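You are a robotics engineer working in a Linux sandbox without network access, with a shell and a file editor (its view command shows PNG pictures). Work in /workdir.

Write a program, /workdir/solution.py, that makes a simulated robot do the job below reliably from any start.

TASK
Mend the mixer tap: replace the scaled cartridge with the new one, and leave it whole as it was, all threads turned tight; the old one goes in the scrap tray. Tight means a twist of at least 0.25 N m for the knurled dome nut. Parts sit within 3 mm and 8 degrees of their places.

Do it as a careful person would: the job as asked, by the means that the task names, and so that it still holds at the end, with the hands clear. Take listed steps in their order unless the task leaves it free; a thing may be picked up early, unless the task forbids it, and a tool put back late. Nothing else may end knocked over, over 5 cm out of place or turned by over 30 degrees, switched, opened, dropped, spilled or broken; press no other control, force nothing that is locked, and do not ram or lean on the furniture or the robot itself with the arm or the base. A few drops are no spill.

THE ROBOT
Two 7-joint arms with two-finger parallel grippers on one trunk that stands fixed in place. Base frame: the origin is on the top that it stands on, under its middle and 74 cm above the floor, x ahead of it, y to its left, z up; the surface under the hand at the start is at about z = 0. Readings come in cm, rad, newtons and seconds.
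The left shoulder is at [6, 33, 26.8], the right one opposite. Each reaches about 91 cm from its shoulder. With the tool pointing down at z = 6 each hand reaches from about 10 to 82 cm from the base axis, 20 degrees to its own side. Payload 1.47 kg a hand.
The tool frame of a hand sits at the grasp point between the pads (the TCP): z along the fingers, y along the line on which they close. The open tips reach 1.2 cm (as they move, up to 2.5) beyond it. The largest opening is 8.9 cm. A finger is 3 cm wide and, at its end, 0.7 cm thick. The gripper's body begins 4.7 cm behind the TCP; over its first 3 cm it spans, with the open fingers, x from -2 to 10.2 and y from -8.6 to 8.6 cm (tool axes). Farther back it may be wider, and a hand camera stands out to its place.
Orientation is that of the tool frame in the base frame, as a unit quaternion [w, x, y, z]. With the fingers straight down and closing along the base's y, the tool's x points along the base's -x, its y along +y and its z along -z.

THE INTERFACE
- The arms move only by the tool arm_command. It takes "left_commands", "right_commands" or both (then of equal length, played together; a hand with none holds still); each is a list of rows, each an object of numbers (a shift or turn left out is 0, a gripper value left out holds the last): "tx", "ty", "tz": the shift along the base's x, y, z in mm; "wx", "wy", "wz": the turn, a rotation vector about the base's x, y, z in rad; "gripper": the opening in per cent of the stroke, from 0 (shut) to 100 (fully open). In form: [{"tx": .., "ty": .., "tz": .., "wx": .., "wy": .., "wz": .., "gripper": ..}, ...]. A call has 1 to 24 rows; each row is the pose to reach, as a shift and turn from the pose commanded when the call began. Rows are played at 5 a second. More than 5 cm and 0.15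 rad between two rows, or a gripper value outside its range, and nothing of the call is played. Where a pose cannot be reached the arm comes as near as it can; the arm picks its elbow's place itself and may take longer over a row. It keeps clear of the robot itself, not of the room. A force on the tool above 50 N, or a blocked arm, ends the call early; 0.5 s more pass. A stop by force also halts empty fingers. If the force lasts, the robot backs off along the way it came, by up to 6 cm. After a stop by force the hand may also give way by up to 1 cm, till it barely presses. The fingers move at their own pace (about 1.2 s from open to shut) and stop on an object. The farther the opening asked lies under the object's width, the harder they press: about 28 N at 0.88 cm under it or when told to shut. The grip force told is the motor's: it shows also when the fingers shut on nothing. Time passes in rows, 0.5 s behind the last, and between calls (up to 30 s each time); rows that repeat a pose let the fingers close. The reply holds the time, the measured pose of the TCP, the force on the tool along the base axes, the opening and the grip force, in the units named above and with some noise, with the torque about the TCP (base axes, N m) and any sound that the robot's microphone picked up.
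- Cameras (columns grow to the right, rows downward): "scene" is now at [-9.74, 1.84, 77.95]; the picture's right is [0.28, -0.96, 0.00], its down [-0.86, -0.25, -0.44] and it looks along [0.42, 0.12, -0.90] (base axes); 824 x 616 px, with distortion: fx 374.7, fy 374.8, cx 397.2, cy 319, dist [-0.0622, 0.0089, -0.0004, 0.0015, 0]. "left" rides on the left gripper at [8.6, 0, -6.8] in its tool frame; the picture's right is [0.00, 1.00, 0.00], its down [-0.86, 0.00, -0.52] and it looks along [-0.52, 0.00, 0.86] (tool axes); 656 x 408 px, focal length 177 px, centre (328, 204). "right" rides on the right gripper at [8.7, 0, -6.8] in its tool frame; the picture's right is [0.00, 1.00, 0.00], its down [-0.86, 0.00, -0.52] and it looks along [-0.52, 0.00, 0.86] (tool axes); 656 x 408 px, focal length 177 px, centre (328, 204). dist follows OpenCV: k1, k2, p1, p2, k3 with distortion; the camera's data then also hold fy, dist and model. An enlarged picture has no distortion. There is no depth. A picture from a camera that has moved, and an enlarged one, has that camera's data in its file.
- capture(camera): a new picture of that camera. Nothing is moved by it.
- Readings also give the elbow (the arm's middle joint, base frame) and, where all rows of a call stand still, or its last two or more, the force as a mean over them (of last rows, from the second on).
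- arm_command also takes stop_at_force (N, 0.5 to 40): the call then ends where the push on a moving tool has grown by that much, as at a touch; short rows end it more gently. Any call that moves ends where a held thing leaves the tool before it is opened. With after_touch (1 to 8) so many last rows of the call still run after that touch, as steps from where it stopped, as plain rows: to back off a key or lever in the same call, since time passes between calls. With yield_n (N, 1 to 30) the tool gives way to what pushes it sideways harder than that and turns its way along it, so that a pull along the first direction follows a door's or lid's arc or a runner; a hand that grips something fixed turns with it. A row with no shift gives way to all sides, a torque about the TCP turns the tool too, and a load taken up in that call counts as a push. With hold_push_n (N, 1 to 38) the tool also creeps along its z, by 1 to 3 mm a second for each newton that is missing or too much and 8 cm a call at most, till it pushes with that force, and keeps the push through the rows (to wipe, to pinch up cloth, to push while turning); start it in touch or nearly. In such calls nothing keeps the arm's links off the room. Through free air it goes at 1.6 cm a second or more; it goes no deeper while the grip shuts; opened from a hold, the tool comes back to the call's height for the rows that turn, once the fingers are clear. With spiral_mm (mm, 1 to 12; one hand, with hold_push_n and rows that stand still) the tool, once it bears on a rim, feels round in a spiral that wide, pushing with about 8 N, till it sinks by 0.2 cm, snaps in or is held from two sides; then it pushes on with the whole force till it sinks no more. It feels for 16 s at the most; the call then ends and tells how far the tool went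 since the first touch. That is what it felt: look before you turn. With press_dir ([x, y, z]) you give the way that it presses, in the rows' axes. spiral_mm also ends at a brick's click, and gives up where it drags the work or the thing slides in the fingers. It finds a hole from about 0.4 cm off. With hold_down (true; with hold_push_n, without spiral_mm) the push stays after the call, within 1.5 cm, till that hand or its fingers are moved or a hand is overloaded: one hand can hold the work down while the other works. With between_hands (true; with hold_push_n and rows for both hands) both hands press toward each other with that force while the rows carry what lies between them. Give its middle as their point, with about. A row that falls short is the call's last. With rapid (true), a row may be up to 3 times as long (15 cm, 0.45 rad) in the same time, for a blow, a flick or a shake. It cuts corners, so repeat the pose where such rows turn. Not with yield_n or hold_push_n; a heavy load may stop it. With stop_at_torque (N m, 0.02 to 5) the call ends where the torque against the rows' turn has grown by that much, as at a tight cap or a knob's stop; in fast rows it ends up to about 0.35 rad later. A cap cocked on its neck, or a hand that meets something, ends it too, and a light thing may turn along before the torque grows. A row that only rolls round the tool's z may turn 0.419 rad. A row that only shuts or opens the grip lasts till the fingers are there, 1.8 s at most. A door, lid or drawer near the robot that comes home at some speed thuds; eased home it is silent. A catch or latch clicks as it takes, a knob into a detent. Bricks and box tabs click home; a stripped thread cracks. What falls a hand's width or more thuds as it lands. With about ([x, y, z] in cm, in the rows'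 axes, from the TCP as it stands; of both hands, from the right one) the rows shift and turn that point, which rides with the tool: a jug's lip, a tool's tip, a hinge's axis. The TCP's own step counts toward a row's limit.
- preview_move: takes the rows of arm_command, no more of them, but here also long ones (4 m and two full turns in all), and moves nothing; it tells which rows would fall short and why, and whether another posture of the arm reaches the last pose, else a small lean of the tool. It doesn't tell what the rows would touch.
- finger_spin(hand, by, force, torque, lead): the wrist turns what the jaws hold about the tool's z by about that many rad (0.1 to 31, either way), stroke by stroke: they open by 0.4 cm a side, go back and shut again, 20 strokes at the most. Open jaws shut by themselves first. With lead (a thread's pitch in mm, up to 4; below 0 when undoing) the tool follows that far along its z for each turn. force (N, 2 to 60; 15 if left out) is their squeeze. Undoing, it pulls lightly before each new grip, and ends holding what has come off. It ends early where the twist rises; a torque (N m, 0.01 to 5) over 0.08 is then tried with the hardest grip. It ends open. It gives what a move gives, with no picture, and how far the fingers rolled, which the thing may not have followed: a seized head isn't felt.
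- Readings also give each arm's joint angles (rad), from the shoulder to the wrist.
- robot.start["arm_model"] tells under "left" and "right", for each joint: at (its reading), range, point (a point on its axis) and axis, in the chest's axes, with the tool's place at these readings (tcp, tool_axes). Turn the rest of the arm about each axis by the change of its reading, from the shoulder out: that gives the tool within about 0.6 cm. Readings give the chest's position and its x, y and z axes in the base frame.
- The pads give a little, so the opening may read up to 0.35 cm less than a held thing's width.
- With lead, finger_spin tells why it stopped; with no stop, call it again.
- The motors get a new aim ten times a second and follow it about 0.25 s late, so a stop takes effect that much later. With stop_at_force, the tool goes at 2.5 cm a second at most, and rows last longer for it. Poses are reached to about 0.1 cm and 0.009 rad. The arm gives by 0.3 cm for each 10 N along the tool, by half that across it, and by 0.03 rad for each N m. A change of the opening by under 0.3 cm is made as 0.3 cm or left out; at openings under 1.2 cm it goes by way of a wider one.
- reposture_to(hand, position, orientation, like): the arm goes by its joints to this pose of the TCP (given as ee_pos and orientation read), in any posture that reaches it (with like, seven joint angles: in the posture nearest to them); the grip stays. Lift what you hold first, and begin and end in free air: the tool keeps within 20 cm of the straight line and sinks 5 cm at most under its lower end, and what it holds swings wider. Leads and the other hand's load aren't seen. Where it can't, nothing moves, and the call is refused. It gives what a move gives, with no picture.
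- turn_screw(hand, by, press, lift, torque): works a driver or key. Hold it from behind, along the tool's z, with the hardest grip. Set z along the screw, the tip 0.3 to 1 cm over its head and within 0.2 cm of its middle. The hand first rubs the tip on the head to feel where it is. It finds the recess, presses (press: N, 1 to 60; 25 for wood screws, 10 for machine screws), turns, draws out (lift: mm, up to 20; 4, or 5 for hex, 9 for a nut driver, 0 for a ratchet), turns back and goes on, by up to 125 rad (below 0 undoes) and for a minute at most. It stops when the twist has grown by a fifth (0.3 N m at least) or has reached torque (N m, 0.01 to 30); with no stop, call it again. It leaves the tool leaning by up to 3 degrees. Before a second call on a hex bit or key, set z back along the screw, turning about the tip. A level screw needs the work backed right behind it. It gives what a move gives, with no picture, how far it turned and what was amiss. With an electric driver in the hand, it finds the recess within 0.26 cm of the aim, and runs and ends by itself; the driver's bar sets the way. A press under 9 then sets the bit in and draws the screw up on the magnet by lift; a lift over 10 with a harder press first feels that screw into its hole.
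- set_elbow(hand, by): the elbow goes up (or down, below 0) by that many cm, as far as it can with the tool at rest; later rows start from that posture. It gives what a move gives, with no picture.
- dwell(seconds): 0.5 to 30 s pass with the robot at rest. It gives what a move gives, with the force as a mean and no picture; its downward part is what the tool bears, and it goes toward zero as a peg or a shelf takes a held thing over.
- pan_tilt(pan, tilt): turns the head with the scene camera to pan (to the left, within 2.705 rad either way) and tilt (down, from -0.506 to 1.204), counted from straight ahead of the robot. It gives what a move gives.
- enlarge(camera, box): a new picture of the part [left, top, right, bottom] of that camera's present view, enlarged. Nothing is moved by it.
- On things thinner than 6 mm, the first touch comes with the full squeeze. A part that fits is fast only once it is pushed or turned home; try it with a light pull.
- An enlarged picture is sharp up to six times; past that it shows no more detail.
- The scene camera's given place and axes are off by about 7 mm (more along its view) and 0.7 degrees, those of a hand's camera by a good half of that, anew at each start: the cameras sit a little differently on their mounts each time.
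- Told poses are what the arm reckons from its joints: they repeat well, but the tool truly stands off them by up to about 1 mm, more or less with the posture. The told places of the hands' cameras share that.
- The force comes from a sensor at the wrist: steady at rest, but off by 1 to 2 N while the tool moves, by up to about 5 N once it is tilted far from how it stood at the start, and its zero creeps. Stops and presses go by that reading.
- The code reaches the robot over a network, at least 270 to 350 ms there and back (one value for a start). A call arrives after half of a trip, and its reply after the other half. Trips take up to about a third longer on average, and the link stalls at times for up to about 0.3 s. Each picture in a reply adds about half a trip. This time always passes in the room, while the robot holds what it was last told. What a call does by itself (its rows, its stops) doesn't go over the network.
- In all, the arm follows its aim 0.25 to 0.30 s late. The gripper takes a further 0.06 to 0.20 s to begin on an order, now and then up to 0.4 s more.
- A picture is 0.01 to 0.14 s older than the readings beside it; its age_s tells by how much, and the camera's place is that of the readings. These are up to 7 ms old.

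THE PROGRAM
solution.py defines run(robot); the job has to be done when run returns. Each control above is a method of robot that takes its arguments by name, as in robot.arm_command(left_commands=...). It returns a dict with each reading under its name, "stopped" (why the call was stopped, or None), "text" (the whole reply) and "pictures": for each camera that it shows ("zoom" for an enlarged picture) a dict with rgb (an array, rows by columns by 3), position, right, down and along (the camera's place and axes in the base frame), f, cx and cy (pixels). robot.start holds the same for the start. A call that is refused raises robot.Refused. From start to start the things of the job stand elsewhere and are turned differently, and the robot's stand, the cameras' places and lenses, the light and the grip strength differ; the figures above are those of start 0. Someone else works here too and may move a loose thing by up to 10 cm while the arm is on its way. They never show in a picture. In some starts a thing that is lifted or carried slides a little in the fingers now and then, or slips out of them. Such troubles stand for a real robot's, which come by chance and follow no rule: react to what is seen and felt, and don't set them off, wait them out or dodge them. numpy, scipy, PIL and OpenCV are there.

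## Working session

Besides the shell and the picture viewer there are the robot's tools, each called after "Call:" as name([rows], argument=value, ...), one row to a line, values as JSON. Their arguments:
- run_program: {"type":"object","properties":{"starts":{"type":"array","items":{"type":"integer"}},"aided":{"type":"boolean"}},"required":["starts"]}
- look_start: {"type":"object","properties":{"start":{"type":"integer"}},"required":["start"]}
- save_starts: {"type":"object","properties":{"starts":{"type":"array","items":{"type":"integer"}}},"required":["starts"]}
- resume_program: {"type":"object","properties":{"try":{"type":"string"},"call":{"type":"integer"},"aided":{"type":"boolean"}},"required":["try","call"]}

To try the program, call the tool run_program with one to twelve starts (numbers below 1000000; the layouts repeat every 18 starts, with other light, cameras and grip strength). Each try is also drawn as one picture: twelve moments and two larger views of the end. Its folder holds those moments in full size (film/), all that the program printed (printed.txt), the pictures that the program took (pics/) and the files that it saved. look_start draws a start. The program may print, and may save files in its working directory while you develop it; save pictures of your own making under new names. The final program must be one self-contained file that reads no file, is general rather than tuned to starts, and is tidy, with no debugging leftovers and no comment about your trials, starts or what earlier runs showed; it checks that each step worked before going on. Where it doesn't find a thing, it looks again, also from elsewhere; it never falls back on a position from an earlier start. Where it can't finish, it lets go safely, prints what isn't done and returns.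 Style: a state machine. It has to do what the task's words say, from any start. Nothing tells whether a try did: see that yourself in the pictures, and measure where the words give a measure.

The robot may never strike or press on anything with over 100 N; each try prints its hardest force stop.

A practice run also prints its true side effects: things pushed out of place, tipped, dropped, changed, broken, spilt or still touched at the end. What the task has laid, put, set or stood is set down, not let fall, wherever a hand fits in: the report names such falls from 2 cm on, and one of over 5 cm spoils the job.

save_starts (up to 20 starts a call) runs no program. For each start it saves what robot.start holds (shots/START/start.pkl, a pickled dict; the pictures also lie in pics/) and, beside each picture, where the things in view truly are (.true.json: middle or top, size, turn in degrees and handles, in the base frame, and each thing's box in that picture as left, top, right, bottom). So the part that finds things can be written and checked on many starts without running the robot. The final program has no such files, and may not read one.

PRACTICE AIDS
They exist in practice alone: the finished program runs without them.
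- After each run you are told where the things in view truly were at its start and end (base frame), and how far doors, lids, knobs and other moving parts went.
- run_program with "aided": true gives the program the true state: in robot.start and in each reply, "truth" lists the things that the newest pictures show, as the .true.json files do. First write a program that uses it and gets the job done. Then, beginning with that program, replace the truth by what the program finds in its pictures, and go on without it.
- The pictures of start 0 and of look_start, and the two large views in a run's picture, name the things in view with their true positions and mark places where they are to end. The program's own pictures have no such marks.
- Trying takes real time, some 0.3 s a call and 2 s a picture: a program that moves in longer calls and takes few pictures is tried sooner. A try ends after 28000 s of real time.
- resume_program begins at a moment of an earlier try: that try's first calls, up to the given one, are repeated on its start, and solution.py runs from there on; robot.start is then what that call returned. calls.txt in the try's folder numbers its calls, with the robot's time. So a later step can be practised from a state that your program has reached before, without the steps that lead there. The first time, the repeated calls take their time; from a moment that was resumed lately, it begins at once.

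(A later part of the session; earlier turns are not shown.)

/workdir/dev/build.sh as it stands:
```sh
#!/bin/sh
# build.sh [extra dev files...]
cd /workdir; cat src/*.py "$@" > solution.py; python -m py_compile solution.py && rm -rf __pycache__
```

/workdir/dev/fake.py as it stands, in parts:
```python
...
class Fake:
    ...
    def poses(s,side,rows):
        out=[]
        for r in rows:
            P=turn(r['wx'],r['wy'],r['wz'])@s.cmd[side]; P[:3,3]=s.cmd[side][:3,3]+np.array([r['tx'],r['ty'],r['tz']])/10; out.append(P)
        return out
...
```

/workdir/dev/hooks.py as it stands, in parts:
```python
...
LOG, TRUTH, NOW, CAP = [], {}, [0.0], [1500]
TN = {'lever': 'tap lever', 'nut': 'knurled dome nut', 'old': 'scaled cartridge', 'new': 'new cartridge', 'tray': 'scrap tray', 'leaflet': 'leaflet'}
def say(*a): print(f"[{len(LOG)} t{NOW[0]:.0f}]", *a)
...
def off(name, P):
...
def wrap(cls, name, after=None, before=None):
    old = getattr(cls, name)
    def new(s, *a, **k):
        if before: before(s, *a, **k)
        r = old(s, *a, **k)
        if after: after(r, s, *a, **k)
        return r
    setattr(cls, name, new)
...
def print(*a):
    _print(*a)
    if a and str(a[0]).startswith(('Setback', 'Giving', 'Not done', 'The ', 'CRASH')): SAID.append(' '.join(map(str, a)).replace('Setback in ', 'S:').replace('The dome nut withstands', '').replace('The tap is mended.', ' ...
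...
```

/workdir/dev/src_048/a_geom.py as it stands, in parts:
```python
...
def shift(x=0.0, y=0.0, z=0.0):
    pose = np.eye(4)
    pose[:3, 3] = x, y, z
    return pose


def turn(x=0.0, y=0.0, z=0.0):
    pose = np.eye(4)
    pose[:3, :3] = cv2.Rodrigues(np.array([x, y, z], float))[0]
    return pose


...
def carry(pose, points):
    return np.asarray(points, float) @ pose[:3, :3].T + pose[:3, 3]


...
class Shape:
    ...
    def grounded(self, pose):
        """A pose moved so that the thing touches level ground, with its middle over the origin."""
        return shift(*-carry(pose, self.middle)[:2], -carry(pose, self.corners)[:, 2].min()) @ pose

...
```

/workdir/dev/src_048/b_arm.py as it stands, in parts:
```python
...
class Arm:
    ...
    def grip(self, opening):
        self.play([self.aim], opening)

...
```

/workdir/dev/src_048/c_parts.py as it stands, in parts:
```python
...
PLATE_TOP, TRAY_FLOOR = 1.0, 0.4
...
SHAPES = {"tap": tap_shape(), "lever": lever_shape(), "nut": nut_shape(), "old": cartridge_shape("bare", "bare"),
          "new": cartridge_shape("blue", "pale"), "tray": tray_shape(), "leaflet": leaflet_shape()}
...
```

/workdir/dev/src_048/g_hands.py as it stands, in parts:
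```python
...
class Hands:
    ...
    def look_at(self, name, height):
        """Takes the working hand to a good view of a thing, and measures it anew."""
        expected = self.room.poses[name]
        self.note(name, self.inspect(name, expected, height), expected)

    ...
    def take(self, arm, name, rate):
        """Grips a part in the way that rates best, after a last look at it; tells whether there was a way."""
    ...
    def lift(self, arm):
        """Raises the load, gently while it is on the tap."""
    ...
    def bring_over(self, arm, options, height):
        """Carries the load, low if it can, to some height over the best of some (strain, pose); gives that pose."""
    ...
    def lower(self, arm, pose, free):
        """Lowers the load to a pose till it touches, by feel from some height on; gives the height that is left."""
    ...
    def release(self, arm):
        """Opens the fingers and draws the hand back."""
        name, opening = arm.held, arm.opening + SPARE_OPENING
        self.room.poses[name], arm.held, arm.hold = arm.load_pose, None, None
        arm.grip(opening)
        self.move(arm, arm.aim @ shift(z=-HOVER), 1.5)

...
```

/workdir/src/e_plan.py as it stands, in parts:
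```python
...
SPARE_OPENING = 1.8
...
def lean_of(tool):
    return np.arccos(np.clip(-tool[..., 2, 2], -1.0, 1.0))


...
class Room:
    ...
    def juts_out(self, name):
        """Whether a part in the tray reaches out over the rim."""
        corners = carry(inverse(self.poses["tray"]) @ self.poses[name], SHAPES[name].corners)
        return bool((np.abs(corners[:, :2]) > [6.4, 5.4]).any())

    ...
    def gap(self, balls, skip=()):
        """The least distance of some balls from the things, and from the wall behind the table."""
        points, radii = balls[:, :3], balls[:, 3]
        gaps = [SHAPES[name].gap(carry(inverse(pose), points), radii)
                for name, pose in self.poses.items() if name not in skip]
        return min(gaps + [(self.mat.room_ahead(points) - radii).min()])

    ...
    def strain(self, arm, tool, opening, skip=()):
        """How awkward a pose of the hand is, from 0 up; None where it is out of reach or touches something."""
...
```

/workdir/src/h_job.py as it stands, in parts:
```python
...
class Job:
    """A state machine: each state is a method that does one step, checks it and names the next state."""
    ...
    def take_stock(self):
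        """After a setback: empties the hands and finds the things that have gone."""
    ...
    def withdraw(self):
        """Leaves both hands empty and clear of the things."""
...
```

```bash
cd /workdir; cat > dev/x28.py <<'E'

# staged: leans the scaled cartridge on the tray's wall on purpose, to practise setting it right
CAP[0] = 1500
def lean_targets(room, rng):
    tray, out = room.poses['tray'], []
    for a in rng.permutation(np.radians([0, 40, 90, 140, 180, 220, 270, 320])):
        for spin in np.radians(rng.permutation([0, 45, 90, 135])):
            pose = shift(z=TRAY_FLOOR + 0.05) @ SHAPES['old'].grounded(turn(z=a + rng.uniform(-.2, .2)) @ turn(y=rng.uniform(0.85, 1.05)) @ turn(z=spin))
            best = None
            for d in np.arange(0, 8, 0.1):
                p = shift(d * np.cos(a), d * np.sin(a), 0) @ pose
                pts = carry(p, SHAPES['old'].points); pts = pts[pts[:, 2] > 0.7]
                if SHAPES['tray'].gap(pts, np.zeros(len(pts))) < 0.25: break
                best = p
            out.append(tray @ best)
    return out
def main(robot):
    rng = np.random.default_rng(int(robot.start['pictures']['scene']['rgb'].sum()))
    job = Job(robot); hands, room = job.hands, job.room
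    def do(f):
        for i in range(4):
            try:
                if i: job.take_stock()
                return f()
            except Setback as e: print('Setback in', e)
    for f in (job.survey, job.measure_tap, job.remove_lever, job.remove_nut): do(f)
    arm = job.arm
    def stage():
        hands.look_at('tray', 24)
        for target in lean_targets(room, rng):
            def rate(grip):
                tool = target @ grip.tool
                if lean_of(tool) > 0.8 or grip.width > 2: return None
                s = room.strain(arm, tool, grip.width + SPARE_OPENING, ['old'])
                return None if s is None or s > 8 else s + 2 * lean_of(tool)
            if hands.take(arm, 'old', rate): break
        else: say('cannot stage'); return
        hands.lift(arm)
        hands.bring_over(arm, [(0, target)], 7.5)
        hands.lower(arm, target, 1.5); hands.release(arm); say('STAGED', off('old', room.poses['old']))
        room.last_seen['old'] = room.poses.pop('old')
    job.mended = True
    for k in range(2):
        do(stage); do(job.take_stock)
        t = TRUTH.get(TN['old']); say('STAGED truth', t)
        job.visits.clear(); state = 'scrap_old'
        def step():
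            job.visits[state] += 1
            return getattr(job, state)()
        while state not in ('done', None): state = do(step)
        hands.look_at('old', 22); t = TRUTH.get(TN['old']); print('The end', state, t and (t['centre'], t['tilt']), room.juts_out('old'))
    job.withdraw()
wrap(Room, 'juts_out', lambda r, s, n: say('  juts out', r, off(n, s.poses[n])))
E
dev/build.sh dev/hooks.py dev/x28.py
```

```text
(no output)
```

Call:
run_program(starts=[0,1,2,5,7,8], aided=true)

```text
start 0: the program ran to its end; ended at 911 s after 550 calls; force stops 0; side effects: none; picture: runs/050_start0/film.png
truly, at the start (base frame, cm): new cartridge middle [13.0, 10.1, 3.3], turned 11.0 degrees; knurled dome nut middle [18.0, 25.0, 10.9], turned 0.0 degrees; tap lever middle [18.0, 21.5, 14.1], turned 0.0 degrees; scrap top [18.9, -10.4, 0.4], turned -65.0 degrees; leaflet middle [39.6, 37.4, 13.3], turned -75.0 degrees; scrap tray middle [18.9, -10.4, 1.5], turned -65.0 degrees
truly, at the end (base frame, cm): new cartridge middle [13.0, 10.1, 3.3], turned 11.0 degrees; knurled dome nut middle [29.9, 12.9, 1.3], turned 124.0 degrees; tap lever middle [32.2, 3.1, 1.7], turned 114.0 degrees; scaled cartridge middle [19.2, -10.3, 2.1], turned -61.0 degrees; scrap top [18.9, -10.4, 0.4], turned -65.0 degrees; scrap tray middle [18.9, -10.4, 1.5], turned -65.0 degrees; leaflet middle [39.6, 37.4, 13.3], turned -75.0 degrees
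                                                                                                                                                                                                                                                                                                                                                                                                                                                                                                                                                                                                                                                                                                                                                                                                                                                                                                                                                                                                                                                                                                                                                                                                                                                                                                                                                                                                                                                                                                                                                                                                                                                                                                                                                                                                                                                                                                                                                                                                                                                                                                                                                                                                                                                                                                                                                                                                              .
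SUMMARY S:the scrap tray is not where it was | The end done ([19.3, -10.3, 3.7], 0) False | S:the fingers missed the scaled cartridge | The end done ([19.2, -10.3, 2.1], 90) False

start 1: the program ran to its end; ended at 707 s after 390 calls; force stops 0; side effects: none; picture: runs/050_start1/film.png
truly, at the start (base frame, cm): new cartridge middle [21.1, 26.3, 3.3], turned -143.0 degrees; knurled dome nut middle [33.9, 22.6, 10.9], turned -45.0 degrees; tap lever middle [31.5, 20.2, 14.1], turned -45.0 degrees; scrap top [20.8, 10.5, 0.4], turned -53.0 degrees; leaflet middle [52.7, 6.1, 13.3], turned -130.0 degrees; scrap tray middle [20.8, 10.5, 1.5], turned -53.0 degrees
truly, at the end (base frame, cm): new cartridge middle [21.1, 26.3, 3.3], turned -143.0 degrees; knurled dome nut middle [39.9, 47.0, 1.3], turned -16.0 degrees; tap lever middle [46.0, 35.0, 1.7], turned -87.0 degrees; scaled cartridge middle [19.8, 12.0, 2.5], turned -56.0 degrees; scrap top [20.8, 10.5, 0.4], turned -53.0 degrees; scrap tray middle [20.8, 10.5, 1.5], turned -53.0 degrees; leaflet middle [52.7, 6.1, 13.3], turned -130.0 degrees
                                                                                                                                                                                                                                                                                                                                                                                                                                                                                                                                                                                                                                                                                                                                                                                                                                                                                                                                                                                                                                                                                                                                                                                                                                                                                    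                                                                                                                                                                                                                                                                                                                                                                                                                                                                                                                                                                                                                                                                                                                                                                                                                                                                                                                                                                                                                                                                                                                                                                                                              .
SUMMARY The end done ([21.0, 10.7, 2.5], 83) False | The end done ([19.8, 12.0, 2.5], 83) False

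start 2: the program ran to its end; ended at 671 s after 412 calls; force stops 0; side effects: none; picture: runs/050_start2/film.png
truly, at the start (base frame, cm): new cartridge middle [11.0, 1.2, 3.3], turned 122.0 degrees; knurled dome nut middle [18.0, 15.0, 10.9], turned 0.0 degrees; tap lever middle [18.0, 11.5, 14.1], turned 0.0 degrees; scrap top [18.8, -15.9, 0.4], turned -118.0 degrees; leaflet middle [49.8, 3.4, 13.3], turned -103.0 degrees; scrap tray middle [18.8, -15.9, 1.5], turned -118.0 degrees
truly, at the end (base frame, cm): new cartridge middle [11.0, 1.2, 3.3], turned 122.0 degrees; knurled dome nut middle [29.9, -1.1, 1.3], turned -86.0 degrees; tap lever middle [34.0, 15.0, 1.7], turned -30.0 degrees; scaled cartridge middle [20.0, -21.4, 2.9], turned 7.0 degrees; scrap top [19.2, -15.8, 0.4], turned -123.0 degrees; scrap tray middle [19.2, -15.8, 1.5], turned -123.0 degrees; leaflet middle [49.8, 3.4, 13.3], turned -103.0 degrees
                                                                                                                                                                                                                                                                                                                                                                                                                                                                                                                                                                                                                                                                                                                                                                                                                                                                                                                                                                                                                                                                                                                                                                                                                                                                                                                                                                                                                                                                          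                                                                                                                                                                                                                                                                                                                                                                                                                                                                                                                                                                                                                                                                                                                                                                                                                                                                                                                                                                                                                        .
SUMMARY The end done ([19.9, -21.5, 3.0], 71) True | The end done ([20.0, -21.4, 2.9], 73) True

start 5: the program ran to its end; ended at 700 s after 390 calls; force stops 0; side effects: none; picture: runs/050_start5/film.png
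truly, at the start (base frame, cm): new cartridge middle [29.5, -32.1, 3.3], turned -7.0 degrees; knurled dome nut middle [23.0, -15.0, 10.9], turned 0.0 degrees; tap lever middle [23.0, -18.5, 14.1], turned 0.0 degrees; scrap top [17.2, -47.9, 0.4], turned -92.0 degrees; leaflet middle [50.8, -11.6, 13.3], turned -102.0 degrees; scrap tray middle [17.2, -47.9, 1.5], turned -92.0 degrees
truly, at the end (base frame, cm): new cartridge middle [29.5, -32.1, 3.3], turned -7.0 degrees; knurled dome nut middle [35.9, 3.0, 1.3], turned -58.0 degrees; tap lever middle [24.0, 3.1, 1.7], turned -27.0 degrees; scaled cartridge middle [18.3, -46.4, 2.1], turned -21.0 degrees; scrap top [17.4, -48.1, 0.4], turned -93.0 degrees; scrap tray middle [17.4, -48.1, 1.5], turned -93.0 degrees
                                                                                                                                                                                                                                                                                                                                                                                                                                                                                                                                                                                                                                                                                                                                                                                                                                                                                                                                                                                                                                                                                                                                                                                                                                                                                                                                                                                                                                                                                                                                                                                                                                                                           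                                                                                                                                                                                                                                                                                                                                                                                                                                                                                                                                                                                                                                                                                                                                                                                                                      .
SUMMARY The end done ([21.1, -43.4, 3.0], 72) True | The end done ([18.3, -46.4, 2.1], 90) False

start 7: the program ran to its end; ended at 647 s after 377 calls; force stops 0; side effects: none; picture: runs/050_start7/film.png
truly, at the start (base frame, cm): new cartridge middle [18.0, 14.4, 3.3], turned 73.0 degrees; knurled dome nut middle [33.9, 22.6, 10.9], turned -45.0 degrees; tap lever middle [31.5, 20.2, 14.1], turned -45.0 degrees; scrap top [23.7, -0.5, 0.4], turned 160.0 degrees; scrap tray middle [23.7, -0.5, 1.5], turned 160.0 degrees; leaflet middle [56.4, 12.6, 13.3], turned -118.0 degrees
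truly, at the end (base frame, cm): new cartridge middle [18.0, 14.4, 3.3], turned 73.0 degrees; knurled dome nut middle [36.0, 43.0, 1.3], turned -20.0 degrees; tap lever middle [46.0, 34.9, 1.7], turned -57.0 degrees; scaled cartridge middle [21.1, 4.4, 2.9], turned 59.0 degrees; scrap top [23.7, -0.5, 0.4], turned 160.0 degrees; scrap tray middle [23.7, -0.5, 1.5], turned 160.0 degrees; leaflet middle [56.4, 12.6, 13.3], turned -118.0 degrees
                                                                                                                                                                                                                                                                                                                                                                                                                                                                                                                                                                                                                                                                                                                                                                                                                                                                                                                                                                                                                                                                                                                                                                                                                                                                                                                                                                                                                                                                                                                                                                                                                                                                                                                                                                                                                                                                                                                                                                                                                              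                                                                                                                                                                                                                                                                                                                                                                           .
SUMMARY S:the scrap tray is not where it was | S:the scaled cartridge slipped out of the fingers | The end done ([23.7, -0.7, 2.1], 90) False | The end done ([21.1, 4.4, 2.9], 73) True

start 8: the program ran to its end; ended at 624 s after 349 calls; force stops 0; side effects: none; picture: runs/050_start8/film.png
truly, at the start (base frame, cm): new cartridge middle [23.6, 12.4, 3.3], turned -132.0 degrees; knurled dome nut middle [33.9, 22.6, 10.9], turned -45.0 degrees; tap lever middle [31.5, 20.2, 14.1], turned -45.0 degrees; scrap top [25.1, -2.2, 0.4], turned -51.0 degrees; leaflet middle [60.5, 14.3, 13.3], turned -116.0 degrees; scrap tray middle [25.1, -2.2, 1.5], turned -51.0 degrees
truly, at the end (base frame, cm): new cartridge middle [23.6, 12.4, 3.3], turned -132.0 degrees; knurled dome nut middle [34.0, 45.1, 1.3], turned -45.0 degrees; tap lever middle [45.9, 35.1, 1.7], turned -87.0 degrees; scaled cartridge middle [24.2, -1.8, 2.5], turned -63.0 degrees; scrap top [23.8, -1.8, 0.4], turned -59.0 degrees; scrap tray middle [23.8, -1.8, 1.5], turned -59.0 degrees; leaflet middle [60.5, 14.3, 13.3], turned -116.0 degrees
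                                                                                                                                                                                                                                                                                                                                                                                                                                                                                                                                                                                                                                                                                                                                                                                                                                                                                                                                                                                                                                                                                                                                                                                                                                                                                                                                                                                                                                                                                                                                                                                                                                                                                                                                                                                                                                                                                                                                                                                                                                                                                                                                                                                                                                                                                                                                                                                                                                                                                                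  .
SUMMARY The end done ([25.4, -2.1, 2.1], 90) False | The end done ([24.2, -1.8, 2.5], 83) False
```

```bash
cd /workdir; for s in 0 2 5 7 8; do echo "== $s"; sed -n '/STAGED/,$p' runs/050_start$s/printed.txt | grep -v "^\. \|stroke" | cut -c1-210 | egrep -v "seek|swarm|preview" | head -60; done | cut -c1-200 | head -190
```

```text
== 0
[265 t423] STAGED at [17.96 -8.62  1.6 ] yaw -131 tilt 53 | err [ 0.37 -0.48 -6.88] -1deg truetilt 52 BAD
[265 t423] == take_stock cpu 25
[270 t431]   examine leaflet right merit 0.69 at [39.9  37.56  0.08] yaw -74 tilt 1 | err [ 0.3  -0.05 -0.28] 1deg truetilt 0
[274 t431]   examine old right merit 0.31 at [16.83 -5.04  2.14] yaw 18 tilt 90 | err [ 0.27 -2.03  0.92] -29deg truetilt 57 BAD
[275 t431]   examine old right merit 0.29 at [16.8  -4.94  2.14] yaw -163 tilt 90 | err [ 0.14 -2.    0.81] -30deg truetilt 57 BAD
[276 t431]   examine old scene merit 0.24 at [17.87 -8.64  0.4 ] yaw 114 tilt 0 | err [ 0.77 -2.74  0.9 ] 67deg truetilt 57 BAD
[277 t431]   examine old left merit 0.07 at [12.18  6.16 -0.01] yaw 61 tilt 0 | err [-4.92 12.06  0.49] 14deg truetilt 57 BAD
[281 t446]   examine old right merit 0.31 at [18.89 -9.21  2.14] yaw -143 tilt 90 | err [ 0.29 -1.09  0.91] -10deg truetilt 57 BAD
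[297 t470]   examine old right merit 0.34 at [17.91 -9.66  2.13] yaw -176 tilt 90 | err [ 0.69 -0.57  0.8 ] -43deg truetilt 57 BAD
[297 t470]   look_round old near [17.86 -8.12  2.14] merit 0.83 at [17.95 -8.34  1.61] yaw -128 tilt 56 | err [ 0.44 -0.3   0.68] 5deg truetilt 57 BAD
[302 t483]   examine tray right merit 0.88 at [ 19.12 -10.36  -0.03] yaw 115 tilt 0 | err [ 0.22  0.03 -0.07] -0deg truetilt 0
[302 t483] STAGED truth {'name': 'scaled cartridge', 'centre': [17.1, -5.9, 3.5], 'size': [4.0, 3.5, 6.5], 'yaw': -133.0, 'tilt': 57, 'foot_top_z': [-0.5, 7.5]}
[302 t483] == scrap_old cpu 39
[302 t483] == inspect cpu 39
[307 t489]   examine old right merit 0.31 at [16.51 -4.33  2.13] yaw 11 tilt 90 | err [-0.25 -1.51  0.9 ] -36deg truetilt 57 BAD
[312 t489]   examine old right merit 0.32 at [16.5  -4.33  2.12] yaw 11 tilt 90 | err [-0.18 -1.5   0.89] -36deg truetilt 57 BAD
[313 t489]   examine old right merit 0.31 at [16.51 -4.34  2.12] yaw 10 tilt 90 | err [-0.18 -1.5   0.89] -37deg truetilt 57 BAD
[314 t489]   examine old right merit 0.30 at [16.5  -4.34  2.12] yaw 11 tilt 90 | err [-0.19 -1.5   0.89] -36deg truetilt 57 BAD
[315 t489]   examine old scene merit 0.24 at [17.89 -8.67  0.4 ] yaw 170 tilt 0 | err [ 0.79 -2.77  0.9 ] -57deg truetilt 57 BAD
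[319 t502]   examine old right merit 0.29 at [17.21 -6.07  0.4 ] yaw -46 tilt 0 | err [ 0.11 -0.17  0.9 ] 87deg truetilt 57 BAD
[336 t528]   examine old right merit 0.22 at [17.91 -8.97  2.13] yaw -174 tilt 90 | err [0.61 0.1  0.91] -41deg truetilt 57 BAD
[336 t528]   look_round old near [17.1  -7.52  2.12] merit 0.83 at [18.01 -8.36  1.62] yaw -126 tilt 57 | err [ 0.48 -0.31  0.68] 7deg truetilt 57 BAD
[337 t528]   examine tray right merit 0.74 at [ 19.09 -10.34  -0.01] yaw 115 tilt 0 | err [ 0.2   0.06 -0.03] -0deg truetilt 0
[337 t528]   juts out True at [18.01 -8.36  1.62] yaw -126 tilt 57 | err [ 0.48 -0.31  0.68] 7deg truetilt 57 BAD
[344 t567]  right took old lean 13 roll 0.5 w 3.48 square False
[352 t579]   examine tray right merit 0.31 at [ 18.91 -10.46  -0.09] yaw 115 tilt 0 | err [ 0.01 -0.06 -0.13] -0deg truetilt 0
Setback in the scrap tray is not where it was
[352 t579] == take_stock cpu 73
[354 t582]   park old stance 15
[360 t592]   load old seen True at [48.18  4.15  7.9 ] yaw -109 tilt 15 | err [ 0.09 -0.25  0.16] 7deg truetilt 15
[363 t599]     arm_command right stopped: stopped in row 14 (right hand): the force on the tool changed by as much as was asked; the commanded pose now lies on the row's line, as far along as the tool
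[363 t599]   lowered old to [48.18  4.18  0.45] left -0.16
[366 t602]   examine old right merit 0.73 at [48.24  4.3  -0.  ] yaw -115 tilt 0 | err [ 0.04  0.1  -0.  ] -0deg truetilt 0
[372 t613]   examine leaflet right merit 0.70 at [39.88 37.54 -0.06] yaw -74 tilt 1 | err [ 0.26  0.01 -0.3 ] 1deg truetilt 0
[376 t613]   examine tray right merit 1.00 at [ 18.8  -10.02  -0.  ] yaw 115 tilt 0
[376 t613] == inspect cpu 78
[382 t630]   examine old right merit 0.60 at [48.31  4.18  0.  ] yaw -116 tilt 0 | err [ 0.11 -0.03  0.  ] -1deg truetilt 0
[383 t630]   examine tray right merit 1.00 at [ 19.35 -10.29  -0.03] yaw 115 tilt 0 | err [ 0.44  0.12 -0.08] -0deg truetilt 0 BAD
[383 t630] == scrap_old cpu 80
[388 t638]   examine old right merit 0.60 at [48.25  4.23 -0.03] yaw -115 tilt 0 | err [ 0.06  0.02 -0.04] -0deg truetilt 0
[391 t644]  right took old lean 8 roll -1.1 w 1.0 square False
[397 t653]   examine tray right merit 0.94 at [ 19.08 -10.38  -0.05] yaw 115 tilt 0 | err [ 0.17  0.02 -0.09] -0deg truetilt 0
[398 t653]   load old seen True at [ 19.31 -10.39   7.78] yaw -30 tilt 0 | err [ 0.01  0.02 -0.13] -0deg truetilt 0
[401 t659]     arm_command right stopped: stopped in row 7 (right hand): the force on the tool changed by as much as was asked; the commanded pose now lies on the row's line, as far along as the tool 
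[401 t659]   lowered old to [ 19.35 -10.29   0.37] left -0.03
[404 t662]   examine old right merit 0.81 at [ 19.41 -10.22   0.37] yaw -30 tilt 0 | err [ 0.11  0.08 -0.03] -0deg truetilt 0
[404 t662] == inspect cpu 82
[408 t667]   examine old right merit 0.78 at [ 19.42 -10.2    0.4 ] yaw -32 tilt 0 | err [ 0.11  0.1  -0.01] -2deg truetilt 0
[409 t667]   examine tray right merit 0.81 at [ 19.1  -10.35  -0.04] yaw 115 tilt 0 | err [ 0.19  0.05 -0.08] -0deg truetilt 0
[409 t667]   juts out False at [ 19.42 -10.2    0.4 ] yaw -32 tilt 0 | err [ 0.11  0.1  -0.01] -2deg truetilt 0
[413 t672]   examine old right merit 0.79 at [ 19.44 -10.22   0.4 ] yaw -27 tilt 0 | err [ 0.12  0.09 -0.01] 3deg truetilt 0
[413 t672]   juts out False at [ 19.44 -10.22   0.4 ] yaw -27 tilt 0 | err [ 0.12  0.09 -0.01] 3deg truetilt 0
The end done ([19.3, -10.3, 3.7], 0) False
[418 t678]   examine tray right merit 0.83 at [ 19.09 -10.37  -0.02] yaw 115 tilt 0 | err [ 0.19  0.02 -0.06] -0deg truetilt 0
[422 t684]   examine old right merit 0.79 at [ 19.39 -10.23   0.38] yaw -30 tilt 0 | err [ 0.1   0.08 -0.03] -0deg truetilt 0
[425 t690]  right took old lean 15 roll 0.0 w 1.0 square False
[433 t702]   load old seen True at [ 20.13 -12.16   8.92] yaw 19 tilt 51 | err [-0.36  0.44 -0.12] -0deg truetilt 54 BAD
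[436 t707]     arm_command right stopped: stopped in row 8 (right hand): the force on the tool changed by as much as was asked; the commanded pose now lies on the row's line, as far along as the tool 
[436 t707]   lowered old to [ 20.17 -12.08   1.82] left -0.29
[438 t710] STAGED at [ 20.23 -12.01   1.55] yaw 19 tilt 54 | err [-0.25  0.46 -7.55] -0deg truetilt 54 BAD
== 2
[157 t268] STAGED at [ 19.6  -17.85   1.58] yaw -22 tilt 53 | err [-0.    0.25 -6.99] -0deg truetilt 53 BAD
[157 t268] == take_stock cpu 23
[165 t281]   examine leaflet right merit 0.95 at [49.73  3.52  0.26] yaw -103 tilt 1 | err [0.11 0.1  0.1 ] -0deg truetilt 0
[169 t281]   examine old scene merit 0.60 at [ 19.9  -19.81   1.13] yaw 19 tilt 70 | err [ 0.04 -1.16  0.1 ] 36deg truetilt 71 BAD
[170 t281]   examine old right merit 0.34 at [ 19.81 -18.82   2.11] yaw -9 tilt 90 | err [-0.39 -0.42  0.99] 8deg truetilt 71 BAD
[171 t281]   examine old left merit 0.38 at [ 20.02 -15.72   2.12] yaw -3 tilt 90 | err [0.04 2.57 0.9 ] 14deg truetilt 71 BAD
[172 t281]   examine old left merit 0.39 at [ 20.   -15.72   2.13] yaw -3 tilt 90 | err [0.03 2.56 0.9 ] 14deg truetilt 71 BAD
[176 t295]   examine old right merit 0.38 at [ 19.64 -18.13   1.53] yaw 161 tilt 77 | err [-0.3   0.34  0.44] -2deg truetilt 71 BAD
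[192 t318]   examine old right merit 0.37 at [ 19.78 -18.57   2.13] yaw -172 tilt 90 | err [ 0.14 -0.21  1.  ] 25deg truetilt 71 BAD
[192 t318]   look_round old near [ 19.98 -22.86   2.25] merit 0.58 at [ 20.01 -18.15   2.12] yaw 108 tilt 75 | err [0.09 0.38 1.06] -55deg truetilt 71 BAD
[197 t329]   examine tray right merit 0.95 at [ 18.97 -16.11   0.03] yaw 62 tilt 0 | err [ 0.06 -0.1  -0.01] -1deg truetilt 0
[197 t329] STAGED truth {'name': 'scaled cartridge', 'centre': [19.9, -21.5, 3.0], 'size': [4.0, 3.5, 6.5], 'yaw': -17.0, 'tilt': 71, 'foot_top_z': [-0.6, 6.6]}
[197 t329] == scrap_old cpu 37
[197 t329] == inspect cpu 37
[202 t337]   examine old right merit 0.21 at [ 20.94 -20.35   0.4 ] yaw 94 tilt 0 | err [1.04 1.15 1.  ] -69deg truetilt 71 BAD
[207 t337]   examine old right merit 0.36 at [ 20.03 -17.84   2.13] yaw -7 tilt 90 | err [-0.11  0.51  1.  ] 10deg truetilt 71 BAD
[208 t337]   examine old right merit 0.36 at [ 20.01 -17.72   2.13] yaw -6 tilt 90 | err [-0.12  0.62  1.  ] 11deg truetilt 71 BAD
[209 t337]   examine old scene merit 0.58 at [ 19.82 -19.59   1.3 ] yaw 7 tilt 76 | err [-0.   -1.11  0.22] 24deg truetilt 71 BAD
[210 t337]   examine old scene merit 0.66 at [ 20.14 -19.92   0.95] yaw -20 tilt 67 | err [ 0.21 -1.19 -0.04] -3deg truetilt 71 BAD
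[215 t352]   examine old right merit 0.19 at [ 20.85 -21.45   0.4 ] yaw -88 tilt 0 | err [0.95 0.05 1.  ] -71deg truetilt 71 BAD
[232 t378]   examine old right merit 0.53 at [ 20.26 -18.43   1.29] yaw -8 tilt 71 | err [0.38 0.2  0.26] 9deg truetilt 71 BAD
[232 t378]   look_round old near [ 20.09 -22.91   2.22] merit 0.55 at [ 19.98 -18.4    1.86] yaw -80 tilt 69 | err [0.09 0.32 0.86] -63deg truetilt 71 BAD
[233 t378]   examine tray right merit 0.65 at [ 19.03 -16.19   0.04] yaw 63 tilt 0 | err [ 0.12 -0.19 -0.01] -0deg truetilt 0
[233 t378]   juts out True at [ 19.98 -18.4    1.86] yaw -80 tilt 69 | err [0.09 0.32 0.86] -63deg truetilt 71 BAD
[238 t408]   examine old right merit 0.34 at [ 19.87 -18.51   2.14] yaw 176 tilt 90 | err [-0.14 -0.21  0.9 ] 13deg truetilt 71 BAD
[243 t408]   examine old right merit 0.23 at [ 21.7  -21.08   2.14] yaw 6 tilt 90 | err [-1.44  0.41  0.73] 23deg truetilt 71 BAD
[244 t408]   examine old right merit 0.32 at [ 19.81 -18.5    2.13] yaw -6 tilt 90 | err [-0.37 -0.16  1.  ] 11deg truetilt 71 BAD
[245 t408]   examine old right merit 0.38 at [ 19.42 -18.59   1.15] yaw -176 tilt 71 | err [-0.36  0.03  0.12] 21deg truetilt 71 BAD
[246 t408]   examine old scene merit 0.60 at [ 19.89 -19.61   1.31] yaw 19 tilt 75 | err [ 0.06 -1.09  0.24] 36deg truetilt 71 BAD
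[251 t422]   examine old right merit 0.20 at [ 20.7  -20.78   0.4 ] yaw 104 tilt 0 | err [0.8  0.72 1.  ] -59deg truetilt 71 BAD
[267 t446]   examine old right merit 0.52 at [ 20.14 -18.53   1.37] yaw -17 tilt 71 | err [0.27 0.09 0.34] -0deg truetilt 71 BAD
[267 t446]   look_round old near [ 20.05 -22.74   2.14] merit 0.65 at [ 19.82 -18.37   1.9 ] yaw -44 tilt 69 | err [0.01 0.32 0.89] -27deg truetilt 71 BAD
[267 t446]   juts out True at [ 19.82 -18.37   1.9 ] yaw -44 tilt 69 | err [0.01 0.32 0.89] -27deg truetilt 71 BAD
The end done ([19.9, -21.5, 3.0], 71) True
[272 t456]   examine tray right merit 0.75 at [ 18.97 -16.12   0.03] yaw 62 tilt 0 | err [ 0.07 -0.11 -0.01] -1deg truetilt 0
[297 t478]  right took old lean 24 roll 0.9 w 1.04 square False
[303 t485]   load old seen True at [ 19.87 -18.01   9.14] yaw -27 tilt 54 | err [-0.07  0.29  0.33] -41deg truetilt 56 BAD
[306 t490]     arm_command right stopped: stopped in row 9 (right hand): the force on the tool changed by as much as was asked; the commanded pose now lies on the row's line, as far along as the tool 
[306 t490]   lowered old to [ 19.85 -18.05   1.9 ] left -0.37
[308 t493] STAGED at [ 19.87 -18.07   1.53] yaw -27 tilt 54 | err [-0.07  0.23 -7.28] -41deg truetilt 56 BAD
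[308 t493] == take_stock cpu 82
[314 t502]   examine leaflet right merit 0.96 at [49.73  3.54  0.26] yaw -103 tilt 1 | err [0.12 0.11 0.1 ] -0deg truetilt 0
[318 t502]   examine old scene merit 0.58 at [ 19.99 -19.54   1.3 ] yaw 6 tilt 75 | err [ 0.12 -1.11 -0.27] -1deg truetilt 73 BAD
[319 t502]   examine old scene merit 0.58 at [ 19.98 -19.53   1.32] yaw 6 tilt 75 | err [ 0.12 -1.11 -0.25] -1deg truetilt 73 BAD
[320 t502]   examine old left merit 0.25 at [ 20.02 -17.19   2.18] yaw -3 tilt 90 | err [-0.11  1.    0.54] -10deg truetilt 73 BAD
[321 t502]   examine old right merit 0.22 at [ 21.89 -19.82   2.16] yaw -73 tilt 90 | err [-1.04  1.11  0.42] -80deg truetilt 73 BAD
[325 t516]   examine old right merit 0.53 at [ 19.61 -18.24   1.36] yaw 103 tilt 77 | err [-0.37  0.15 -0.23] -84deg truetilt 73 BAD
[341 t541]   examine old right merit 0.35 at [ 19.96 -18.43   2.13] yaw -175 tilt 90 | err [ 0.22 -0.2   0.5 ] -2deg truetilt 73 BAD
[341 t541]   look_round old near [ 20.14 -22.66   2.16] merit 0.59 at [ 19.99 -18.24   2.  ] yaw 106 tilt 71 | err [0.07 0.31 0.47] -81deg truetilt 73 BAD
[346 t552]   examine tray right merit 0.94 at [ 19.22 -15.9    0.02] yaw 57 tilt 0 | err [ 0.02 -0.09 -0.01] 0deg truetilt 0
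[346 t552] STAGED truth {'name': 'scaled cartridge', 'centre': [20.0, -21.4, 2.9], 'size': [4.0, 3.5, 6.5], 'yaw': 7.0, 'tilt': 73, 'foot_top_z': [-0.1, 5.9]}
[346 t552] == scrap_old cpu 95
[346 t552] == inspect cpu 95
[350 t557]   examine old right merit 0.32 at [ 20.   -18.44   2.13] yaw -7 tilt 90 | err [-0.2  -0.19  0.4 ] -14deg truetilt 73 BAD
[355 t557]   examine old right merit 0.33 at [ 19.99 -18.43   2.13] yaw 173 tilt 90 | err [-0.21 -0.18  0.4 ] -14deg truetilt 73 BAD
[356 t557]   examine old right merit 0.32 at [ 19.98 -18.44   2.13] yaw -7 tilt 90 | err [-0.21 -0.19  0.4 ] -14deg truetilt 73 BAD
[357 t557]   examine old right merit 0.41 at [ 19.65 -18.23   1.41] yaw -84 tilt 78 | err [-0.34  0.14 -0.18] 89deg truetilt 73 BAD
[358 t557]   examine old right merit 0.40 at [ 19.64 -18.43   1.31] yaw 9 tilt 72 | err [-0.19  0.06 -0.23] 2deg truetilt 73
[362 t571]   examine old right merit 0.36 at [ 20.05 -19.05   2.14] yaw 88 tilt 90 | err [ 0.05 -0.9   0.24] 81deg truetilt 73 BAD
[379 t598]   examine old right merit 0.33 at [ 20.04 -18.52   2.13] yaw -175 tilt 90 | err [ 0.19 -0.3   0.4 ] -2deg truetilt 73 BAD
== 5
[158 t286] STAGED at [ 18.81 -45.96   1.52] yaw 133 tilt 53 | err [-0.46 -0.49 -7.86] -0deg truetilt 53 BAD
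[158 t286] == take_stock cpu 23
[165 t300]   examine leaflet right merit 0.63 at [ 50.73 -11.17   0.12] yaw -102 tilt 1 | err [ 0.16  0.45 -0.15] -0deg truetilt 0
[169 t300]   examine old right merit 0.26 at [ 23.15 -42.09   2.1 ] yaw -62 tilt 90 | err [-0.54  0.3   0.37] -10deg truetilt 72 BAD
[170 t300]   examine old left merit 0.33 at [ 21.65 -43.     2.14] yaw -38 tilt 90 | err [-0.99 -1.81  0.3 ] 14deg truetilt 72 BAD
[171 t300]   examine old left merit 0.26 at [ 22.36 -41.52   2.1 ] yaw -27 tilt 90 | err [ 0.27 -0.73  0.38] 25deg truetilt 72 BAD
[172 t300]   examine old right merit 0.08 at [28.38 52.08  1.73] yaw -70 tilt 90 | err [ 4.45 94.86  0.  ] -18deg truetilt 72 BAD
[178 t319]   examine old right merit 0.60 at [ 18.77 -45.51   1.79] yaw -48 tilt 77 | err [-0.53 -0.37  0.1 ] 4deg truetilt 72 BAD
[183 t324]   examine tray right merit 0.81 at [ 17.34 -48.01  -0.01] yaw 89 tilt 0 | err [ 0.14 -0.11 -0.02] 1deg truetilt 0
[183 t324] STAGED truth {'name': 'scaled cartridge', 'centre': [21.1, -43.4, 3.0], 'size': [4.0, 3.5, 6.5], 'yaw': 128.0, 'tilt': 72, 'foot_top_z': [0.0, 5.9]}
[183 t324] == scrap_old cpu 31
[183 t324] == inspect cpu 31
[188 t330]   examine old right merit 0.40 at [ 18.54 -46.22   2.14] yaw -34 tilt 90 | err [-1.22 -0.44  0.3 ] 18deg truetilt 72 BAD
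[193 t330]   examine old right merit 0.41 at [ 18.53 -46.21   2.14] yaw 146 tilt 90 | err [-1.22 -0.44  0.3 ] 18deg truetilt 72 BAD
[194 t330]   examine old right merit 0.42 at [ 18.66 -46.31   2.14] yaw 147 tilt 90 | err [-1.17 -0.48  0.31] 19deg truetilt 72 BAD
[195 t330]   examine old right merit 0.41 at [ 18.53 -46.23   2.14] yaw 146 tilt 90 | err [-1.22 -0.45  0.3 ] 18deg truetilt 72 BAD
[196 t330]   examine old left merit 0.26 at [ 22.57 -41.68   2.09] yaw -35 tilt 90 | err [ 0.14 -0.52  0.36] 17deg truetilt 72 BAD
[200 t343]   examine old right merit 0.46 at [ 18.52 -46.14   2.13] yaw 145 tilt 90 | err [-1.15 -0.42  0.3 ] 17deg truetilt 72 BAD
[216 t369]   examine old right merit 0.56 at [ 18.59 -45.8    1.25] yaw 29 tilt 75 | err [-0.55 -0.79 -0.42] 81deg truetilt 72 BAD
[216 t369]   look_round old near [ 20.4  -43.57   2.14] merit 0.84 at [ 18.59 -45.8    1.25] yaw 29 tilt 75 | err [-0.55 -0.79 -0.42] 81deg truetilt 72 BAD
[217 t369]   examine tray right merit 0.83 at [ 17.34 -47.76   0.  ] yaw 88 tilt 0 | err [ 0.14  0.14 -0.01] 0deg truetilt 0
[217 t369]   juts out True at [ 18.59 -45.8    1.25] yaw 29 tilt 75 | err [-0.55 -0.79 -0.42] 81deg truetilt 72 BAD
[223 t398]   examine old right merit 0.44 at [ 18.95 -45.53   2.13] yaw -40 tilt 90 | err [-0.61 -0.07  0.4 ] 12deg truetilt 72 BAD
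[227 t398]   examine old right merit 0.65 at [ 18.67 -45.28   1.25] yaw 132 tilt 75 | err [-0.58 -0.22 -0.42] 4deg truetilt 72 BAD
[228 t398]   examine old right merit 0.59 at [ 18.7  -45.38   1.44] yaw 132 tilt 76 | err [-0.57 -0.28 -0.24] 4deg truetilt 72 BAD
[229 t398]   examine old right merit 0.41 at [ 18.98 -45.53   2.13] yaw 142 tilt 90 | err [-0.56  0.07  0.3 ] 14deg truetilt 72 BAD
[230 t398]   examine old left merit 0.24 at [ 22.54 -41.61   2.09] yaw -33 tilt 90 | err [ 0.13 -0.62  0.26] 19deg truetilt 72 BAD
[235 t412]   examine old right merit 0.47 at [ 18.63 -45.93   2.14] yaw 140 tilt 87 | err [-0.89 -0.46  0.41] 12deg truetilt 72 BAD
[251 t435]   examine old right merit 0.44 at [ 18.57 -45.85   1.22] yaw 107 tilt 75 | err [-0.58 -0.81 -0.44] -21deg truetilt 72 BAD
[251 t435]   look_round old near [ 20.95 -43.13   2.1 ] merit 0.78 at [ 18.78 -45.51   1.95] yaw 36 tilt 72 | err [-0.4  -0.52  0.3 ] 88deg truetilt 72 BAD
[251 t435]   juts out True at [ 18.78 -45.51   1.95] yaw 36 tilt 72 | err [-0.4  -0.52  0.3 ] 88deg truetilt 72 BAD
The end done ([21.1, -43.4, 3.0], 72) True
[256 t448]   examine tray right merit 0.86 at [ 17.34 -48.03  -0.01] yaw 88 tilt 0 | err [ 0.14 -0.13 -0.03] 0deg truetilt 0
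[266 t468]  right took old lean 20 roll -2.3 w 1.0 square False
[273 t478]   load old seen True at [ 18.73 -49.46   9.36] yaw 6 tilt 56 | err [-0.45  0.46  0.62] -57deg truetilt 56 BAD
[276 t484]     arm_command right stopped: stopped in row 9 (right hand): the force on the tool changed by as much as was asked; the commanded pose now lies on the row's line, as far along as the tool 
[276 t484]   lowered old to [ 18.72 -49.48   1.89] left -0.33
[278 t487] STAGED at [ 18.71 -49.54   1.57] yaw 6 tilt 56 | err [-0.46  0.37 -7.18] -57deg truetilt 56 BAD
[278 t487] == take_stock cpu 70
[287 t506]   examine leaflet right merit 0.65 at [ 50.71 -11.2    0.12] yaw -102 tilt 1 | err [ 0.15  0.44 -0.19] -0deg truetilt 0
[291 t506]   examine old right merit 0.21 at [ 17.06 -53.42   2.11] yaw 127 tilt 90 | err [-1.48  0.38  0.88] 70deg truetilt 71 BAD
[292 t506]   examine old right merit 0.17 at [ 21.06 -50.18   0.38] yaw -157 tilt 0 | err [0.25 2.12 0.98] -34deg truetilt 71 BAD
[293 t506]   examine old right merit 0.24 at [ 23.74 -48.31   2.13] yaw 129 tilt 90 | err [0.8  2.39 1.01] 72deg truetilt 71 BAD
[294 t506]   examine old scene merit 0.22 at [28.67 49.71  1.73] yaw 179 tilt 90 | err [  7.94 105.24   0.59] -58deg truetilt 71 BAD
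[304 t527]   examine old right merit 0.27 at [ 18.95 -50.06   2.12] yaw 42 tilt 90 | err [-0.09  0.24  0.99] -15deg truetilt 71 BAD
[305 t527]   examine old right merit 0.27 at [ 19.97 -51.33   0.4 ] yaw 1 tilt 0 | err [-0.82  0.97  0.99] -56deg truetilt 71 BAD
[306 t527]   examine old left merit 0.06 at [ 26.41 -37.93  -0.01] yaw 17 tilt 0 | err [ 5.61 14.37  0.59] -40deg truetilt 71 BAD
[307 t527]   examine old left merit 0.12 at [ 20.4  -50.3    1.73] yaw 145 tilt 90 | err [0.98 4.35 0.51] 88deg truetilt 71 BAD
[311 t537]   examine old right merit 0.55 at [ 18.67 -49.69   1.28] yaw -113 tilt 71 | err [-0.62  0.65  0.24] 10deg truetilt 71 BAD
[327 t563]   examine old right merit 0.58 at [ 18.72 -49.92   1.51] yaw 40 tilt 78 | err [-0.7   0.23  0.42] -17deg truetilt 71 BAD
[327 t563]   look_round old near [ 19.98 -51.33   3.64] merit 0.69 at [ 18.95 -50.03   1.72] yaw 97 tilt 68 | err [-0.46  0.31  0.71] 40deg truetilt 71 BAD
[332 t576]   examine tray right merit 0.88 at [ 17.4  -48.13  -0.01] yaw 88 tilt 0 | err [ 0.1  -0.12 -0.03] -0deg truetilt 0
[332 t576] STAGED truth {'name': 'scaled cartridge', 'centre': [20.8, -52.3, 3.0], 'size': [4.0, 3.5, 6.5], 'yaw': 57.0, 'tilt': 71, 'foot_top_z': [-0.6, 6.5]}
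[332 t576] == scrap_old cpu 87
[332 t576] == inspect cpu 87
[336 t581]   examine old right merit 0.31 at [ 18.89 -49.99   2.12] yaw -138 tilt 90 | err [-0.19  0.28  1.  ] -15deg truetilt 71 BAD
[341 t581]   examine old right merit 0.37 at [ 19.14 -50.16   1.22] yaw 31 tilt 76 | err [-0.14  0.1   0.14] -26deg truetilt 71
[342 t581]   examine old right merit 0.30 at [ 18.86 -50.04   2.12] yaw 95 tilt 90 | err [-0.2   0.29  0.72] 38deg truetilt 71 BAD
[343 t581]   examine old right merit 0.26 at [ 22.59 -21.7    1.72] yaw -76 tilt 90 | err [-1.22 30.19  0.59] 47deg truetilt 71 BAD
[344 t581]   examine old right merit 0.21 at [ 15.19 -80.69   1.73] yaw -8 tilt 90 | err [ -5.88 -31.52   0.6 ] -65deg truetilt 71 BAD
== 7
[155 t272] STAGED at [25.62 -1.27  1.63] yaw 106 tilt 50 | err [-0.5   0.37 -6.89] 0deg truetilt 50 BAD
[155 t272] == take_stock cpu 24
[162 t286]   examine leaflet left merit 0.84 at [56.17 13.    0.12] yaw -118 tilt 1 | err [ 0.    0.34 -0.15] -0deg truetilt 0
[165 t286]   examine old scene merit 0.54 at [27.24 -0.38  1.66] yaw 77 tilt 88 | err [2.11 1.54 0.43] -28deg truetilt 57 BAD
[166 t286]   examine old left merit 0.18 at [27.94 -1.02  2.11] yaw -19 tilt 90 | err [-0.78 -1.72  0.78] 56deg truetilt 57 BAD
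[167 t286]   examine old left merit 0.30 at [27.69 -0.66  2.12] yaw -24 tilt 90 | err [-1.26 -1.15  0.89] 51deg truetilt 57 BAD
```

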